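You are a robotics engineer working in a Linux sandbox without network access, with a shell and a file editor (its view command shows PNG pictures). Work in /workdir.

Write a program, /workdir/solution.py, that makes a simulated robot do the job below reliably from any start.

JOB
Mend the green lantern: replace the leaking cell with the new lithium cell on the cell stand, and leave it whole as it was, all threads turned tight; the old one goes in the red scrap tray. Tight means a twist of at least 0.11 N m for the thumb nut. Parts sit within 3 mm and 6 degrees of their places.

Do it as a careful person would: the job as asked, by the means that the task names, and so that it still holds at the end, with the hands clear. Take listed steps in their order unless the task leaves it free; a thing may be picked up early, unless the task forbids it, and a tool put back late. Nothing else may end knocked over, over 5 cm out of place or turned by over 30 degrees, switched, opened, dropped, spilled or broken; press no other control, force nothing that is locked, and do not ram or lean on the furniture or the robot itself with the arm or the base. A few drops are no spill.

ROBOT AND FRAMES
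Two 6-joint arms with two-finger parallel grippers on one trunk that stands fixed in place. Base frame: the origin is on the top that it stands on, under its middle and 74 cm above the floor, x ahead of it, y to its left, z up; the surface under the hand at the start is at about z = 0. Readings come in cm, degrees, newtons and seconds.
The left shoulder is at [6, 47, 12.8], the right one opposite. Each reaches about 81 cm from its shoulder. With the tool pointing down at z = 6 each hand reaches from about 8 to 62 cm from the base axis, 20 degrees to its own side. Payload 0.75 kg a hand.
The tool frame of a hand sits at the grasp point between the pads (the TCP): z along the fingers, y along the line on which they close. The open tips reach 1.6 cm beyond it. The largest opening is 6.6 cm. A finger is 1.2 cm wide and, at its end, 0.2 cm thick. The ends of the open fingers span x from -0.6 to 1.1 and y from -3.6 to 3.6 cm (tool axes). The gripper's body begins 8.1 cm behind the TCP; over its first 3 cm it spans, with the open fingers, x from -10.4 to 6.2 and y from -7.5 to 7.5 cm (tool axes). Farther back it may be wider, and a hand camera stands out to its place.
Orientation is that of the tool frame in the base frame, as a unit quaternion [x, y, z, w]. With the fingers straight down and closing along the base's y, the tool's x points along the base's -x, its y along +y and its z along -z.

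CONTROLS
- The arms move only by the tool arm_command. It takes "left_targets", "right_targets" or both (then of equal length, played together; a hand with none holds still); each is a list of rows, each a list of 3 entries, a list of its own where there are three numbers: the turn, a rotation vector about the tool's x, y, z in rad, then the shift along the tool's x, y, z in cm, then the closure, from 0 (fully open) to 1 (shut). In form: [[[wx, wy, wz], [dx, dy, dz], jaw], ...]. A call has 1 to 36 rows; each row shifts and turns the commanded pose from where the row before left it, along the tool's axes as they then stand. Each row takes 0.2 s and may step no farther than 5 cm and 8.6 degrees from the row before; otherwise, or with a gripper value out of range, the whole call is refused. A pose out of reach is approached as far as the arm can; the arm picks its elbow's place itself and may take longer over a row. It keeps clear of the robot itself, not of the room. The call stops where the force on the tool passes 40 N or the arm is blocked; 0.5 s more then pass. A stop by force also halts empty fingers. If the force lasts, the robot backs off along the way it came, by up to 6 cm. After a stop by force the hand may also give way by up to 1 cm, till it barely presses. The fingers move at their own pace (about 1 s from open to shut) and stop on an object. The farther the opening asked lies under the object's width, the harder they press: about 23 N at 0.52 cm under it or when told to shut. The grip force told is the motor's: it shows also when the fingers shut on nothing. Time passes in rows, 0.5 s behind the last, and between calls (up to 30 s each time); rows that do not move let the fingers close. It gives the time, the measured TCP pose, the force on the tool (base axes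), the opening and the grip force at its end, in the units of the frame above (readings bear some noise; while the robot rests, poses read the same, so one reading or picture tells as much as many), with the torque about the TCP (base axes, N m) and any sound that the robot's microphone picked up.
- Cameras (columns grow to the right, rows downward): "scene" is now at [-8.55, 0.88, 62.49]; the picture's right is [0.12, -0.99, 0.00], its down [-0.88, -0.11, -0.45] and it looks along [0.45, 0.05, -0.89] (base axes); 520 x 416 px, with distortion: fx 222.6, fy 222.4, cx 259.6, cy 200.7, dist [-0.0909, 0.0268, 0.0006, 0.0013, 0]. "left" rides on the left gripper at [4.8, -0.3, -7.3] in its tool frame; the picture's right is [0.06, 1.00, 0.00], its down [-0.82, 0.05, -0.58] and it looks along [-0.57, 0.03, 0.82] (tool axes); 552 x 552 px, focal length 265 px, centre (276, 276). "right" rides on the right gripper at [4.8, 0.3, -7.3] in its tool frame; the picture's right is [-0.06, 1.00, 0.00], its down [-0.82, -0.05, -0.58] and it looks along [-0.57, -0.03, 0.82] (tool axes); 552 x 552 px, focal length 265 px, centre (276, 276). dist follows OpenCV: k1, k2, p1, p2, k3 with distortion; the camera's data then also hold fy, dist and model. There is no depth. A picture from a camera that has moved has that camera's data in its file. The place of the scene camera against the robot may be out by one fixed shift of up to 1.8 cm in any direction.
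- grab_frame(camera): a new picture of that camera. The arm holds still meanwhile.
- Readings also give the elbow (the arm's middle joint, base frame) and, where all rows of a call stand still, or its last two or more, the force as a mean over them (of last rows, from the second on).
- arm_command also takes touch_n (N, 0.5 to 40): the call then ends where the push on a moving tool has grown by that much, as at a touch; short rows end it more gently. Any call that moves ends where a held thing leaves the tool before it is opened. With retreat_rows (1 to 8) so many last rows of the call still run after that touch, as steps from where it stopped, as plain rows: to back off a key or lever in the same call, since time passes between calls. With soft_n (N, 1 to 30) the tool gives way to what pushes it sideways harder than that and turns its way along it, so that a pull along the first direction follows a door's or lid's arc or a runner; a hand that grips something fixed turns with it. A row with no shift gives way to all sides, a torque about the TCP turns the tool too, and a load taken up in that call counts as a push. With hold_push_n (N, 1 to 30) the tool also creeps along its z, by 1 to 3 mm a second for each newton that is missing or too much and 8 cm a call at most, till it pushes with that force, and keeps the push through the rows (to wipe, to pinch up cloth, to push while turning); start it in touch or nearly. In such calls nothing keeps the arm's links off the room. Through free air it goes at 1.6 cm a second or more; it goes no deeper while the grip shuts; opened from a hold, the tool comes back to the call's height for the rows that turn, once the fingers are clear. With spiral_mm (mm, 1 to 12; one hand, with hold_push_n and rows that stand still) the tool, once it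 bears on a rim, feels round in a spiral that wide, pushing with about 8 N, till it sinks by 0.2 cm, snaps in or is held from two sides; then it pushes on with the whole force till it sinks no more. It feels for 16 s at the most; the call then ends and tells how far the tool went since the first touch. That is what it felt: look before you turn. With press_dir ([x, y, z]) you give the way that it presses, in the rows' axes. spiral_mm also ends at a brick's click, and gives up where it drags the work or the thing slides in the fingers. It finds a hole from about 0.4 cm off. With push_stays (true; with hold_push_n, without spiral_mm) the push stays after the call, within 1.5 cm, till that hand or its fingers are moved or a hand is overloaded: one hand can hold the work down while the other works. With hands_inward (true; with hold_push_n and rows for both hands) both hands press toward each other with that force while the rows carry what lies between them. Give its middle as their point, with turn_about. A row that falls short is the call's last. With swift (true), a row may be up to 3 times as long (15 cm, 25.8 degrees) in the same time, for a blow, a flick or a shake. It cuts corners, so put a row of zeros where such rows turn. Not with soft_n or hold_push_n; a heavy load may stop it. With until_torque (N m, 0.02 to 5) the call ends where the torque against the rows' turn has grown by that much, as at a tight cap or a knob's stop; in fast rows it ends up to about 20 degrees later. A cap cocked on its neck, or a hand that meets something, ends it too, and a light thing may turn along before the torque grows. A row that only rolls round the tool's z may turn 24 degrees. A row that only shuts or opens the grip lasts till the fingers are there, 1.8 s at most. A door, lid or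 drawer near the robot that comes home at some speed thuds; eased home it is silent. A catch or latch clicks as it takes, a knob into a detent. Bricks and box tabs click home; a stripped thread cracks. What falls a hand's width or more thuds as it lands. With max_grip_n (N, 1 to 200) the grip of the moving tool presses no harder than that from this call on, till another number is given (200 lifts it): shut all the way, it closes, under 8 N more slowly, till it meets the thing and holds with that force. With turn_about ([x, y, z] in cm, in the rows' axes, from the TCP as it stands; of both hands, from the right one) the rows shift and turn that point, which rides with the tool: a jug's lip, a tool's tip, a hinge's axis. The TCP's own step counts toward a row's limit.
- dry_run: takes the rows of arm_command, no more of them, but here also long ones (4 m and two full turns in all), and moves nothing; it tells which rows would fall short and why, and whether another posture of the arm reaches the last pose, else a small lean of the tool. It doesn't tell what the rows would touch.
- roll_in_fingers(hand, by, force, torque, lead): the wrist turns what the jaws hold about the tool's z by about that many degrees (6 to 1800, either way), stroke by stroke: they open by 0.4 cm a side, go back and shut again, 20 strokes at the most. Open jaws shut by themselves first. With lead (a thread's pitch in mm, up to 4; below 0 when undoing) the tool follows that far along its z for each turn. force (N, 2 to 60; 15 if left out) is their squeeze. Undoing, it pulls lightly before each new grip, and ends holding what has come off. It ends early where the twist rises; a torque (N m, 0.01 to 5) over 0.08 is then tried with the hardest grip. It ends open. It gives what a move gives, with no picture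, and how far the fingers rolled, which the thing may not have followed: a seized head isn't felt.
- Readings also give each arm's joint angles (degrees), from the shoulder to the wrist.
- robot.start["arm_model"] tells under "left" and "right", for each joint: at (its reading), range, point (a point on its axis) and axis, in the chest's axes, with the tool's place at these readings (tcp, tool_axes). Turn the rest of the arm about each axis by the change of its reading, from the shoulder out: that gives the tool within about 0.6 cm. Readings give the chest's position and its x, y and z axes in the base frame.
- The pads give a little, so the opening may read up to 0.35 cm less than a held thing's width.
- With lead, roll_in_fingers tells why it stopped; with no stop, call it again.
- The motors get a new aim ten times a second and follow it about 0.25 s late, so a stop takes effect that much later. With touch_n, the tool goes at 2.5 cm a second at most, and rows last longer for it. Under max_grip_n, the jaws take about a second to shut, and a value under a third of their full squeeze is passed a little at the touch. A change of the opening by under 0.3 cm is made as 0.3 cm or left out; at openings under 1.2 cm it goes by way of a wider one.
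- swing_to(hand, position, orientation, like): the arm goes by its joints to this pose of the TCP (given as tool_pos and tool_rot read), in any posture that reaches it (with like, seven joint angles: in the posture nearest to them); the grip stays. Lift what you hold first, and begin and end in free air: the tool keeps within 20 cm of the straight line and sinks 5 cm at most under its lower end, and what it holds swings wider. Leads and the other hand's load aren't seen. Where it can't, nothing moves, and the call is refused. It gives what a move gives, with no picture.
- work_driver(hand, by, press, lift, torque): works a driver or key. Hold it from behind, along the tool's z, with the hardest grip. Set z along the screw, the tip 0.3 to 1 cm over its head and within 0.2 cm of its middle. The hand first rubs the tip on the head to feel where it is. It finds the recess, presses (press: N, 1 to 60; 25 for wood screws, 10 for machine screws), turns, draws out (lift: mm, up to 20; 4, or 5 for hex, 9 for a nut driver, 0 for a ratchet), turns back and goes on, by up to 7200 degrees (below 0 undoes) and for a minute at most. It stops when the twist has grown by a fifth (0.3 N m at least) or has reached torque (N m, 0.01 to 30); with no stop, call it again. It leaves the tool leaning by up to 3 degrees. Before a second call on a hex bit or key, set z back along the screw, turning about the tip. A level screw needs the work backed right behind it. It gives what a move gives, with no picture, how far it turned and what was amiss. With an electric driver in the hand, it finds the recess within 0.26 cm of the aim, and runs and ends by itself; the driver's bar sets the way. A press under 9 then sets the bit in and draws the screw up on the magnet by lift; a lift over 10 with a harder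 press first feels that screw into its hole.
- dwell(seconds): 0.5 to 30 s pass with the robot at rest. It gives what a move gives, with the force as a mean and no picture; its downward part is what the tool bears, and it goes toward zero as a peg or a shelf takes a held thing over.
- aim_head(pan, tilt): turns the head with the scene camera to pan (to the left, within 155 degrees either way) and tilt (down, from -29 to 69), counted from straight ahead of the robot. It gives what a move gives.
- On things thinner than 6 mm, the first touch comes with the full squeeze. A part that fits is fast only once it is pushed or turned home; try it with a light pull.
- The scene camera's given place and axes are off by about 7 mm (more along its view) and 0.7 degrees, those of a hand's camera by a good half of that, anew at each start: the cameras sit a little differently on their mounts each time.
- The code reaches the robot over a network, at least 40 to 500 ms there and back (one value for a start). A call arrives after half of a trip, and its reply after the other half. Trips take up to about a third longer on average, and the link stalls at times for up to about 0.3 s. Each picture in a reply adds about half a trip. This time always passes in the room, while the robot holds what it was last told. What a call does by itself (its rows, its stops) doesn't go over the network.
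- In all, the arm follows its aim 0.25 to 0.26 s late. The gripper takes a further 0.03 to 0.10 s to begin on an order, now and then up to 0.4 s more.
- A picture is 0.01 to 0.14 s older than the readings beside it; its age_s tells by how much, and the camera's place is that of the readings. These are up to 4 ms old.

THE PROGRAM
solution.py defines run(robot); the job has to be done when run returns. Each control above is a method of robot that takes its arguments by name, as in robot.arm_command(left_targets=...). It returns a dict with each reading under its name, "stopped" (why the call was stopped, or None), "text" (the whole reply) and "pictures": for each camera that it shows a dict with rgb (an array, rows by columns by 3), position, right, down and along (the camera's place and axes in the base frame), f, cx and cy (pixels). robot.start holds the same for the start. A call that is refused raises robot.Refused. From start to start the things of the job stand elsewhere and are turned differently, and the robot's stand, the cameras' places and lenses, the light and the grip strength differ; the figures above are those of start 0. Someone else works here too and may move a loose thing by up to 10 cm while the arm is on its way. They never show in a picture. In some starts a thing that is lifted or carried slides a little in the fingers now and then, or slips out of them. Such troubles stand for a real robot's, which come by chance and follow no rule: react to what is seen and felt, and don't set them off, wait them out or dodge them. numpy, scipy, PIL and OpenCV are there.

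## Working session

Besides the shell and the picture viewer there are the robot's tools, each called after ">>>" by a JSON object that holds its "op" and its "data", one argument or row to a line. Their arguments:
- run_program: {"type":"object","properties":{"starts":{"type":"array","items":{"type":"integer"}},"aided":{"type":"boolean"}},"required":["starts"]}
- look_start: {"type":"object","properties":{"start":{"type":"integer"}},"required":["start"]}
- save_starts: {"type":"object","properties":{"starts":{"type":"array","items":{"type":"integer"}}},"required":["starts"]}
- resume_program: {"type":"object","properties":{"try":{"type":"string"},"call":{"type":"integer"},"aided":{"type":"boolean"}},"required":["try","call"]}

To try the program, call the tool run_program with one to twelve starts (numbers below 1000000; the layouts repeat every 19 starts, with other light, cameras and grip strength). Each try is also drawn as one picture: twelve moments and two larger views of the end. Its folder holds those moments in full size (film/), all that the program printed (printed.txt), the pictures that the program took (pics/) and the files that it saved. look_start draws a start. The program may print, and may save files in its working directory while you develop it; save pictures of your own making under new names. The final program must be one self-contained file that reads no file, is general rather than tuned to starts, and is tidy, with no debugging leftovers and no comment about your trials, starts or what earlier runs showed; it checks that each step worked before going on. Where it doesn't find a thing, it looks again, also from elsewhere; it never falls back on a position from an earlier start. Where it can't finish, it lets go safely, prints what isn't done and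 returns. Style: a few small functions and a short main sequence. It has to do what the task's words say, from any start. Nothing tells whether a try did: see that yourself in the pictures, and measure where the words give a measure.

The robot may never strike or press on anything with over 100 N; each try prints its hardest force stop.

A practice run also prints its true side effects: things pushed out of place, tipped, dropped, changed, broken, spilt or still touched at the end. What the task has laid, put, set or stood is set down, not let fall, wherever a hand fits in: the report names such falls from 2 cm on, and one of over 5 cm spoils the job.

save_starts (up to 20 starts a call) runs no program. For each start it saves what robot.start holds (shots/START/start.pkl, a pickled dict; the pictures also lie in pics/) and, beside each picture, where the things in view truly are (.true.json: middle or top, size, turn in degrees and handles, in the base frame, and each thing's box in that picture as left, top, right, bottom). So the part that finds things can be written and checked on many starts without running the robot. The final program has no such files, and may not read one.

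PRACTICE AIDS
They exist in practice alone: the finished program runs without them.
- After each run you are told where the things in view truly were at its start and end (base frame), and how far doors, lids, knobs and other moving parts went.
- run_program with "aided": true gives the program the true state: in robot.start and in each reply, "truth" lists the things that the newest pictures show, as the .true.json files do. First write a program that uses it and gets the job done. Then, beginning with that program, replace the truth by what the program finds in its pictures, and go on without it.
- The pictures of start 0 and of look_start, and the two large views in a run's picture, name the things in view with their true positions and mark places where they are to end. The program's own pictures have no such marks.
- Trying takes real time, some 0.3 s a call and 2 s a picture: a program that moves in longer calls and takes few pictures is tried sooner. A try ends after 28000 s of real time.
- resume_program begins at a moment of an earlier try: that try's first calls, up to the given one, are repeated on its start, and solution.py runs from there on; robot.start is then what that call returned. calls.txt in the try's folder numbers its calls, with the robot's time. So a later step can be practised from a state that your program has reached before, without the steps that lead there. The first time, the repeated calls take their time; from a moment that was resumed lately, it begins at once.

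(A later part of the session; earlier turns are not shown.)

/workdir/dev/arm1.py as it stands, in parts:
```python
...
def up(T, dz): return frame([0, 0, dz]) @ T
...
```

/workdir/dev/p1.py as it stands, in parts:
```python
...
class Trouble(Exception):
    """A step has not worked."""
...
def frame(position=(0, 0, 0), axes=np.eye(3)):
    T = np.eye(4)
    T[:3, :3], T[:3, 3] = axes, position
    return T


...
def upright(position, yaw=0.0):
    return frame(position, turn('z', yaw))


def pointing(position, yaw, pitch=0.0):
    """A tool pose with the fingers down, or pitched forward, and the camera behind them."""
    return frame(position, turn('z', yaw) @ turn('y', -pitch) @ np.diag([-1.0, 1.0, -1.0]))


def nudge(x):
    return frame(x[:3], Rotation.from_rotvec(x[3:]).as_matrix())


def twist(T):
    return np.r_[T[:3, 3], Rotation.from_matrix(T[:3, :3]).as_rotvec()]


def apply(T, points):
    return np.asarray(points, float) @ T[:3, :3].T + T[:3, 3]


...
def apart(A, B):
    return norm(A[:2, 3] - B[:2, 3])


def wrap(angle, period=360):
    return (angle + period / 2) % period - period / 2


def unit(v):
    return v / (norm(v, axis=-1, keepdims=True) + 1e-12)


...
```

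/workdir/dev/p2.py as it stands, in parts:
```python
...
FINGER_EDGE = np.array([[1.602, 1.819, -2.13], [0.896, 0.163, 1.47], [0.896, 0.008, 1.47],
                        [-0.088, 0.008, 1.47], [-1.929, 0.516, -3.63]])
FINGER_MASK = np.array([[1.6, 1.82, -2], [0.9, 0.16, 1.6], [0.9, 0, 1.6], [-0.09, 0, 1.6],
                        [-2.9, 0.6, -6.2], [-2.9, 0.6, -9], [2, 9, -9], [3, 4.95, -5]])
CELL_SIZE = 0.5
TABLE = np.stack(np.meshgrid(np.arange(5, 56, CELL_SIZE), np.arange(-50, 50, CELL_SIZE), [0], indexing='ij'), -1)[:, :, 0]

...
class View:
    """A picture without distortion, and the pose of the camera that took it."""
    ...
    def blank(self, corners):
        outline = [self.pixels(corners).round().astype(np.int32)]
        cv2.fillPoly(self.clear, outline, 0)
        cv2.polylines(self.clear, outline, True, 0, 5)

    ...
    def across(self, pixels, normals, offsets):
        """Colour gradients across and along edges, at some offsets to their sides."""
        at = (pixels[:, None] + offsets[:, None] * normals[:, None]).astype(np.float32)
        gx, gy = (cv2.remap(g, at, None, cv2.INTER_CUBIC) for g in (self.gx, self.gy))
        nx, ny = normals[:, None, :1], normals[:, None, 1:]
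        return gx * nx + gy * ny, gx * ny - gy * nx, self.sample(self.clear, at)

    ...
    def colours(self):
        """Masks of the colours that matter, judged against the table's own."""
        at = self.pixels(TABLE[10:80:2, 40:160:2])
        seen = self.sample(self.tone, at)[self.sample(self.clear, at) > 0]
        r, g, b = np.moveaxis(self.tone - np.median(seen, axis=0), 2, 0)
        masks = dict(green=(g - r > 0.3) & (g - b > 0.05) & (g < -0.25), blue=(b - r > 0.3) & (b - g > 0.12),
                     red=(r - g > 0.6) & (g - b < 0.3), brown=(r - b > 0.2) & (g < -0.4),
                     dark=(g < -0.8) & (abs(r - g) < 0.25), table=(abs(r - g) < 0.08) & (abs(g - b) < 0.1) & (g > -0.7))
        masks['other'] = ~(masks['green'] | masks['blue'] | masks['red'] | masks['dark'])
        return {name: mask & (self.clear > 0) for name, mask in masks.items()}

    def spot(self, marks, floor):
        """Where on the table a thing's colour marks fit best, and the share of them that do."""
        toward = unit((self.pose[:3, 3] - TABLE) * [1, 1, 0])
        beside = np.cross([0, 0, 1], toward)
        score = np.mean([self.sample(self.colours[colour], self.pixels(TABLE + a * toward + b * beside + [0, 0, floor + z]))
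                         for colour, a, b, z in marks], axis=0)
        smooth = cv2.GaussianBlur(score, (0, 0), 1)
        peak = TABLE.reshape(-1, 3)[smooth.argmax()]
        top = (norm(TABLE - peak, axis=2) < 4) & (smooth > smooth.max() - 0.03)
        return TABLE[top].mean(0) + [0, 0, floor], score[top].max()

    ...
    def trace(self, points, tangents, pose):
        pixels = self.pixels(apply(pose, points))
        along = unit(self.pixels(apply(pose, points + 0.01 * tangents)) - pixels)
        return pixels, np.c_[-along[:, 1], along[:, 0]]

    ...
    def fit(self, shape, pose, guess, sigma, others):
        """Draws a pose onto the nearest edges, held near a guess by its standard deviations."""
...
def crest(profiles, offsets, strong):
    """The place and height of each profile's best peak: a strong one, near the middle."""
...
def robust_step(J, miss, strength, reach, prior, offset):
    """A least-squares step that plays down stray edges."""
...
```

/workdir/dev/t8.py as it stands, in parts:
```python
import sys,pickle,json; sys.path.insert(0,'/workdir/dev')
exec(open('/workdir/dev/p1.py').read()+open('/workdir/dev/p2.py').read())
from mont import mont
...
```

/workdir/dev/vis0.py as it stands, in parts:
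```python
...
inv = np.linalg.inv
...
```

View /workdir/pics/a.png

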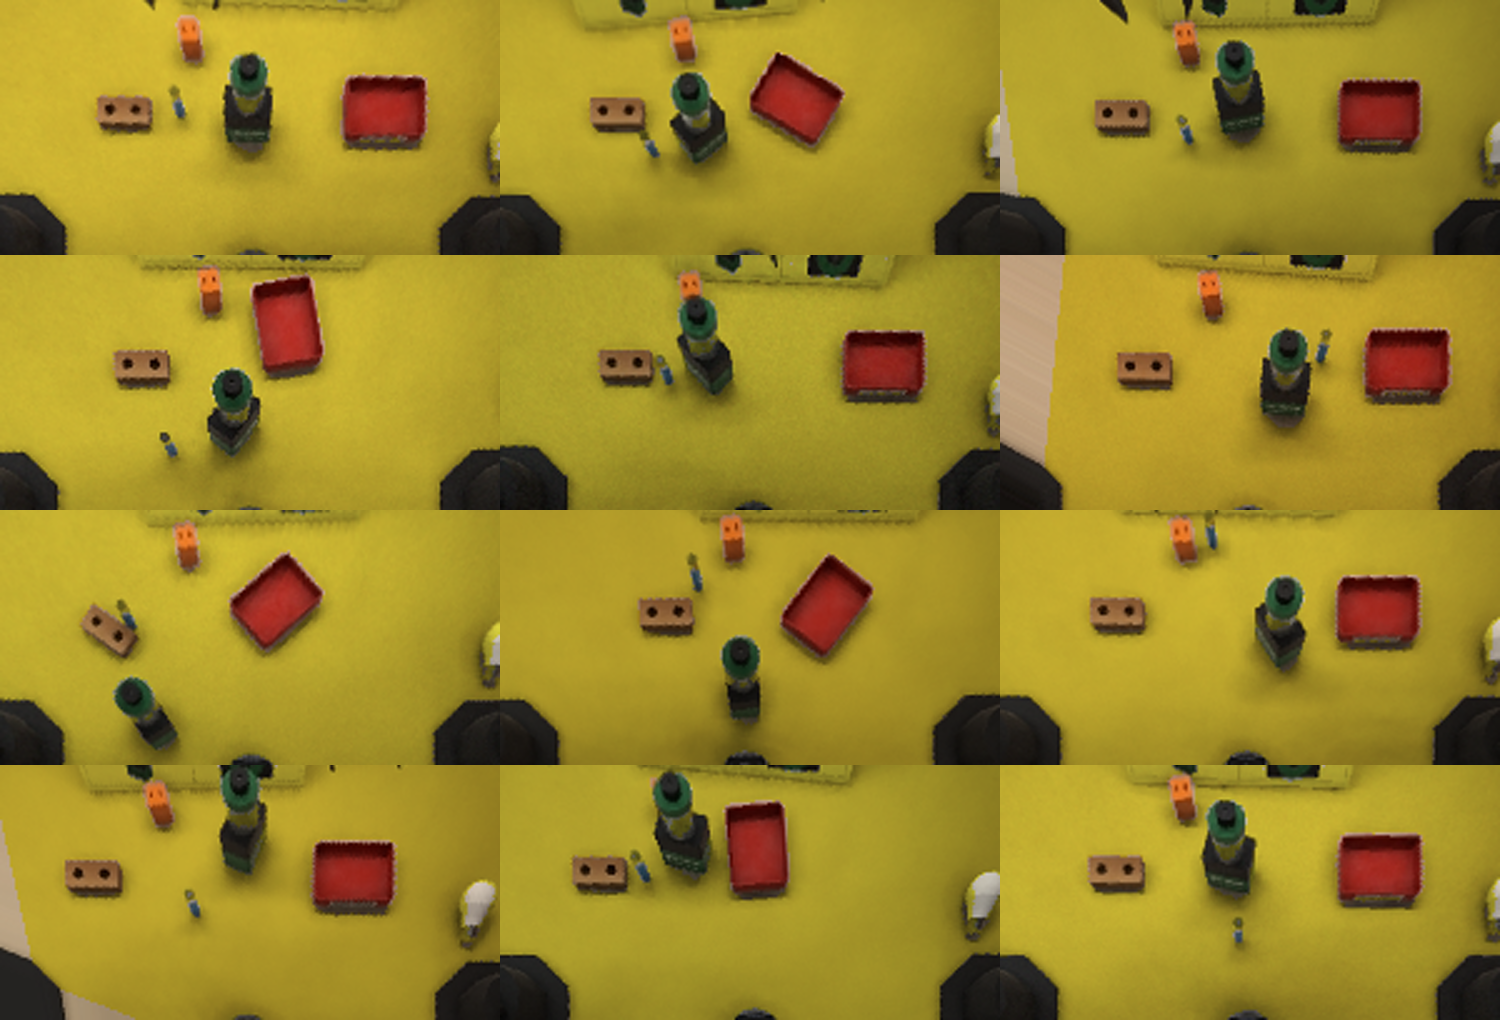

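```bash
cd /workdir && python3 - <<'EOF'
s=open('dev/p2.py').read()
s=s.replace("blue=(b - r > 0.3) & (b - g > 0.12)","blue=(b - r > 0.25) & (b - g > 0.08)")
s=s.replace("        smooth = cv2.GaussianBlur(score, (0, 0), 1)\n","        smooth = cv2.GaussianBlur(score, (0, 0), 1) * (norm(TABLE, axis=2) > POLE_FOOT)\n")
s=s.replace("CELL_SIZE = 0.5\n","GRID, POLE_FOOT = 0.5, 10\n").replace("CELL_SIZE","GRID")
open('dev/p2.py','w').write(s)
EOF
cat > dev/p3.py <<'EOF'
# ---------------------------------------------------------------- arms

JOINTS = [0, 1, 3, 4, 5, 6]
REST = np.radians([60, 20, 70, 0, 90, 0])
PLAY = np.radians([0.12, 0.4, 0.35, 0.12, 0.2, 0.15])       # dead band of each joint
PLAY_PER_CM = np.radians([0, 0.013, 0, 0, 0, 0])            # its growth with the arm's lever
SAG_PER_CM = np.radians([0, -0.02, 0, 0, 0, 0])
WIDEST, CLEAR_Z = 6.6, 16.5


class Arm:
    """One arm: its kinematics with the joints' reading errors, and moves that allow for friction."""

    def __init__(self, robot, side):
        self.robot, self.side = robot, side
        model = robot.start['arm_model'][side]
        chest = frame(robot.start['chest position'], np.transpose(robot.start['chest axes']))
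        self.zero, self.limits = np.radians(model['at'])[JOINTS], np.radians(model['range'])[JOINTS]
        self.pivots = apply(chest, model['point'])[JOINTS]
        self.axes = unit(np.array(model['axis'])[JOINTS] @ chest[:3, :3].T)
        self.home = chest @ frame(model['tcp'], Rotation.from_matrix(np.transpose(model['tool_axes'])).as_matrix())
        self.skews = np.cross(np.eye(3), self.axes[:, None])
        self.sign = 1 if side == 'left' else -1
        along = unit(np.array([-0.574, 0.035 * self.sign, 0.818]))
        down = unit(np.cross(along, [0.06 * self.sign, 0.998, 0]))
        self.mount = frame([4.8, -0.3 * self.sign, -7.3], np.c_[np.cross(down, along), down, along])
        self.errors = np.zeros(18)      # joint offsets, joint slopes, camera mount
        self.mount_doubt, self.sightings, self.landmarks = None, [], []
        self.read(robot.start)
        self.aim, self.closure, self.load = self.q.copy(), 0.0, None
        self.bias, self.play = np.zeros(6), PLAY.copy()
        self.bias -= self.slack(self.q, 0)

    def chain(self, q):
        """The tool pose and its Jacobian at some joint angles."""
        R, t, pivots, axes = np.eye(3), np.zeros(3), [], []
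        for K, axis, pivot, angle in zip(self.skews, self.axes, self.pivots, q - self.zero):
            pivots.append(R @ pivot + t)
            axes.append(R @ axis)
            R = R @ (np.eye(3) + np.sin(angle) * K + (1 - np.cos(angle)) * K @ K)
            t = pivots[-1] - R @ pivot
        T = frame(t, R) @ self.home
        return T, np.c_[np.cross(axes, T[:3, 3] - pivots), axes].T

    def corrected(self, q, errors=None):
        errors = self.errors if errors is None else errors
        return self.chain(q + errors[:6] + errors[6:12] * (q - REST))

    def camera(self, q, errors):
        return self.corrected(q, errors)[0] @ self.mount @ nudge(errors[12:18])

    @property
    def pose(self):
        return self.corrected(self.q)[0]

    def span(self, place):
        return norm(place[..., :2] - self.pivots[0, :2], axis=-1)

    def bearing(self, place):
        return np.degrees(np.arctan2(*(place[:2] - self.pivots[0, :2])[::-1]))

    def solve(self, T, near=None):
        """Joint readings that put the tool at a pose, or None."""
        q = near
        if near is None:
            q = REST.copy()
            q[0] = np.radians(self.bearing(T[:3, 3] - 20 * T[:3, 2])) * self.axes[0, 2]
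            q[5] = twist(inv(self.corrected(q)[0]) @ T)[5] * (self.axes[5] @ self.home[:3, 2])
        for _ in range(40):
            at, J = self.corrected(q)
            miss = np.r_[T[:3, 3] - at[:3, 3], at[:3, :3] @ twist(inv(at) @ T)[3:]]
            if np.abs(miss * [1, 1, 1, 20, 20, 20]).max() < 1e-3:
                return wrap(q, 2 * np.pi) if near is None else q
            step = np.linalg.lstsq(J, miss, rcond=1e-6)[0]
            q = q + step / max(1, np.abs(step).max() / 0.3)
        return None

    def reaches(self, T):
        q = self.solve(T)
        return (q is not None and q[2] > 0.3 and q[4] > 0.2
                and np.all((q > self.limits[:, 0] + 0.02) & (q < self.limits[:, 1] - 0.02)))

    def within_reach(self, T):
        """The pose, drawn toward the shoulder as far as is needed."""
        inward = unit((self.pivots[0] - T[:3, 3]) * [1, 1, 0])
        for shift in range(30):
            if self.reaches(frame(shift * inward) @ T):
                return frame(shift * inward) @ T
        raise Trouble('a place is out of reach')

    def read(self, reply):
        q = np.radians(reply[f'{self.side}_joint angles'])[JOINTS]
        T, J = self.chain(q)
        miss = reply[f'{self.side}_tool_pos'] - T[:3, 3]
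        self.q = q + J[:3].T @ np.linalg.solve(J[:3] @ J[:3].T + 300 * np.eye(3), miss)
        self.opening, self.stopped = reply[f'{self.side}_grip_width'], reply.get('stopped')
        self.torque = np.array(reply[f'{self.side}_ft_torque'])

    def command(self, steps, **options):
        """Plays steps of the tool (shift, then turn) until they end or the robot stops them."""
        rows = [[list(map(float, step[3:])), list(map(float, step[:3])), self.closure] for step in steps]
        for i in range(0, len(rows), 36):
            self.read(self.robot.arm_command(**{f'{self.side}_targets': rows[i:i + 36]}, **options))
            if self.stopped:
                break
        if self.stopped or 'hold_push_n' in options:
            self.aim = self.q + self.bias
        if self.stopped and 'until_torque' not in options:
            raise Trouble(f'the {self.side} arm was stopped: {self.stopped}')

    def slack(self, q, way):
        """How far the joints' aims have to lead them, going some way."""
        T, J = self.chain(q)
        lever = np.abs(J[2] - 10 * np.cross(J[3:].T, T[:3, 2])[:, 2])
        return self.bias + SAG_PER_CM * lever + (self.play + PLAY_PER_CM * lever) * way

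    def move(self, T, speed=12.0, free=True):
        """Goes to a pose in a straight line; a free move also teaches the friction model."""
        goal, start = self.solve(T), self.pose[:3, 3]
        if goal is None:
            raise Trouble('a place is out of reach')
        swing = np.degrees(norm(goal - self.q)) / min(25, 4 * speed)
        t = np.linspace(0, 1, int(2.7 + max(norm(T[:3, 3] - start) / speed, swing) / 0.2))
        t, path = t * t * (3 - 2 * t), [self.q]
        for share in t[1:]:
            between = self.q + share * (goal - self.q)
            q = self.solve(frame(start + share * (T[:3, 3] - start), self.corrected(between)[0][:3, :3]), between)
            path.append(between if q is None else q)
        way = np.clip(np.diff(path, axis=0) / np.diff(t)[:, None] / np.radians(0.06), -1, 1)
        aims = [q + self.slack(q, w) for q, w in zip(path, np.r_[way[:1], way])]
        aims += [aims[-1], aims[-1], goal + self.slack(goal, 0)]
        poses = [self.chain(q)[0] for q in [self.aim] + aims]
        steps = [twist(inv(a) @ b) for a, b in zip(poses, poses[1:])]
        parts = [int(max(norm(step[:3]) / 4.9, norm(step[3:]) / 0.148)) + 1 for step in steps]
        self.aim = aims[-1]
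        self.command([step / n for step, n in zip(steps, parts) for _ in range(n)])
        if free:
            miss = np.clip((goal - self.q) * np.abs(way[-1]), -0.03, 0.03)
            self.bias += 0.4 * miss
            self.play = np.clip(self.play + 0.1 * miss * way[-1], 0, 2 * PLAY)

    def settle(self, T, tolerance=0.1, speed=5.0):
        """Repeats a move until the tool rests within a tolerance of the pose."""
        for _ in range(8):
            self.move(T, speed)
            if norm((T[:3, 3] - self.pose[:3, 3]) * [1, 1, 0.5]) < tolerance:
                break

    def travel(self, T):
        """Goes to a pose by way of a height at which the hand and its load clear everything."""
        here = self.pose
        if apart(here, T) > 1.5 or norm(twist(inv(here) @ T)[3:]) > 0.2:
            height = CLEAR_Z + max(3.0, self.load.held[2, 3] if self.load else 0)
            for end in (here, T):
                if end[2, 3] < height - 0.5:
                    self.move(self.within_reach(up(end, height - end[2, 3])), 8.0)
        self.move(T, 8.0)

    def roll(self, degrees, step=22.0, **options):
        """Turns the tool about its own axis, clockwise seen from behind."""
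        n = int(abs(degrees) / step) + 1
        self.aim[5] += np.radians(degrees) * np.sign(self.axes[5] @ self.home[:3, 2])
        self.command([np.r_[np.zeros(5), np.radians(degrees) / n]] * n, **options)

    def grip(self, opening):
        self.closure = float(np.clip(1 - opening / WIDEST, 0, 1))
        self.command([np.zeros(6)])

    def look(self, mask=True):
        self.read(self.robot.dwell(seconds=0.5))
        picture = self.robot.grab_frame(camera=self.side)['pictures'][self.side]
        view = View(picture, self.camera(self.q, self.errors))
        for side in (1, -1) if mask else ():
            view.blank(apply(self.pose, (FINGER_MASK + [0, self.opening / 2, 0]) * [1, side, 1]))
        return view

    def stow(self):
        """Takes the hand up and out of the scene camera's way."""
        self.travel(pointing(self.pivots[0] * [1, 1, 0] + [26, 0, 25], -20 * self.sign))

    def align_camera(self):
        """Finds how the camera sits on the hand from the outline of the fingers."""
        shots = []
        for opening in (2.6, WIDEST):
            self.grip(opening)
            shots.append((self.look(mask=False), *finger_outline(self.opening)))
        prior, x = np.diag(np.r_[[0.35] * 3, [0.007] * 3] ** -2.0), np.zeros(6)
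        for reach in (35, 20, 10, 4, 2, 2):
            rows = []
            for view, points, tangents in shots:
                tool = view.pose @ inv(nudge(x)) @ inv(self.mount)
                pixels, normals = view.trace(points, tangents, tool)
                offsets = np.arange(-reach, reach + 0.01, 0.25)
                miss, slope = crest(view.across(pixels, normals, offsets)[0].mean(2), offsets, 0.5)
                J = [((view.pixels(apply(view.pose @ inv(self.mount @ nudge(x + e)), points)) - pixels) * normals).sum(1)
                     for e in 1e-4 * np.eye(6)]
                rows.append(np.c_[np.transpose(J) / 1e-4, miss, slope > 0.15])
            rows = np.vstack(rows)
            step, information = robust_step(rows[:, :6], rows[:, 6], rows[:, 7], reach, prior, x)
            x = x + step
        self.mount, self.mount_doubt = self.mount @ nudge(x), inv(information)

    def learn(self, fit):
        """Adds a sighting of the newest landmark, solves for the arm's errors and gives its pose."""
        doubt = 4 * inv(fit.information) + np.diag([0.03, 0.03, 0.03, 0.001, 0.001, 0.002]) ** 2
        self.sightings.append((self.q, inv(fit.pose) @ self.camera(self.q, self.errors),
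                               np.linalg.cholesky(inv(doubt)).T, len(self.landmarks) - 1))

        def misses(x):
            marks = [upright([a, b, 0], yaw) for a, b, yaw in x[18:].reshape(-1, 3)]
            return np.concatenate([weight @ twist(seen @ inv(self.camera(q, x)) @ marks[k])
                                   for q, seen, weight, k in self.sightings])

        prior = inv(block_diag(np.diag(np.radians([1, 1, 1, 4, 3, 5] + [0.8] * 6) ** 2), self.mount_doubt,
                               np.diag([5.0, 5.0, 30.0] * len(self.landmarks)) ** 2))
        x, expected = np.r_[self.errors, np.ravel(self.landmarks)], np.r_[np.zeros(18), np.ravel(self.landmarks)]
        for _ in range(3):
            miss = misses(x)
            J = np.transpose([(misses(x + e) - miss) / 1e-5 for e in 1e-5 * np.eye(len(x))])
            x = x - np.linalg.solve(J.T @ J + prior, J.T @ miss + prior @ (x - expected))
        self.errors, self.landmarks = x[:18], list(x[18:].reshape(-1, 3))
        return upright([x[-3], x[-2], 0], x[-1])


def finger_outline(opening):
    """Points and tangents on the edges that both fingers show against the table."""
    points, tangents = [], []
    for side in (1, -1):
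        corners = (FINGER_EDGE + [0, opening / 2, 0]) * [1, side, 1]
        for i, first, last, n in ((0, 0.25, 0.95, 16), (2, 0.15, 0.85, 8), (3, 0.03, 0.95, 24)):
            points.append(corners[i] + np.outer(np.linspace(first, last, n), corners[i + 1] - corners[i]))
            tangents.append(np.tile(side * unit(corners[i + 1] - corners[i]), (n, 1)))
    return np.vstack(points), np.vstack(tangents)


EOF
python3 - <<'EOF'
import pickle,numpy as np
st=pickle.load(open('/workdir/shots/3/start.pkl','rb')); print(st['chest axes'], st['arm_model']['left']['axis'], st['arm_model']['right']['axis'], st['arm_model']['left']['point'][:2], [k for k in st])
EOF
head -3 runs/015_start0/log.txt | cut -c1-600
```

```text
[[1.0, -0.0002, 0.0], [0.0002, 1.0, 0.0], [0.0, 0.0, 1.0]] [[0.0, 0.0, -1.0], [0.7657, 0.6431, 0.0], [0.0, 0.0, 0.0], [0.7657, 0.6431, 0.0], [-0.6274, 0.747, -0.2197], [0.7658, 0.643, -0.0005], [0.007, -0.0076, 0.9999]] [[0.0, 0.0, 1.0], [-0.8744, 0.4852, 0.0], [0.0, 0.0, 0.0], [-0.8744, 0.4852, 0.0], [0.4543, 0.8187, 0.3512], [-0.8745, 0.485, 0.0008], [-0.0076, -0.0121, -0.9999]] [[6.0, 47.0, -4.8], [6.0, 47.0, 0.0]] ['stopped', 'text', 'clock', 'left_tool_pos', 'left_tool_rot', 'left_ft_force', 'left_ft_torque', 'left_grip_width', 'left_grasp_force', 'left_joint angles', 'left_elbow', 'right_tool_pos', 'right_tool_rot', 'right_ft_force', 'right_ft_torque', 'right_grip_width', 'right_grasp_force', 'right_joint angles', 'right_elbow', 'chest position', 'chest axes', 'head pan, tilt', 'pictures', 'arm_model']
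['stopped', 'text', 'clock', 'left_tool_pos', 'left_tool_rot', 'left_ft_force', 'left_ft_torque', 'left_grip_width', 'left_grasp_force', 'left_joint angles', 'left_elbow', 'right_tool_pos', 'right_tool_rot', 'right_ft_force', 'right_ft_torque', 'right_grip_width', 'right_grasp_force', 'right_joint angles', 'right_elbow', "left joints allow a turn about the tool's z of", 'chest position', 'chest axes', 'head pan, tilt', 'truth', 'pictures', 'arm_model']
l  [30.13  0.9  20.71] err [ 0.09 -0.06  0.01] [-0.   0.5  0.6] F [ 3.1 -5.5  3. ] w 4.51 0.0 
l jaw [30.15  0.99 20.77] err [0. 0. 0.] [-0. -0.  0.] F [-2.9  5.2 -2.2] w 6.61 0.0 
```

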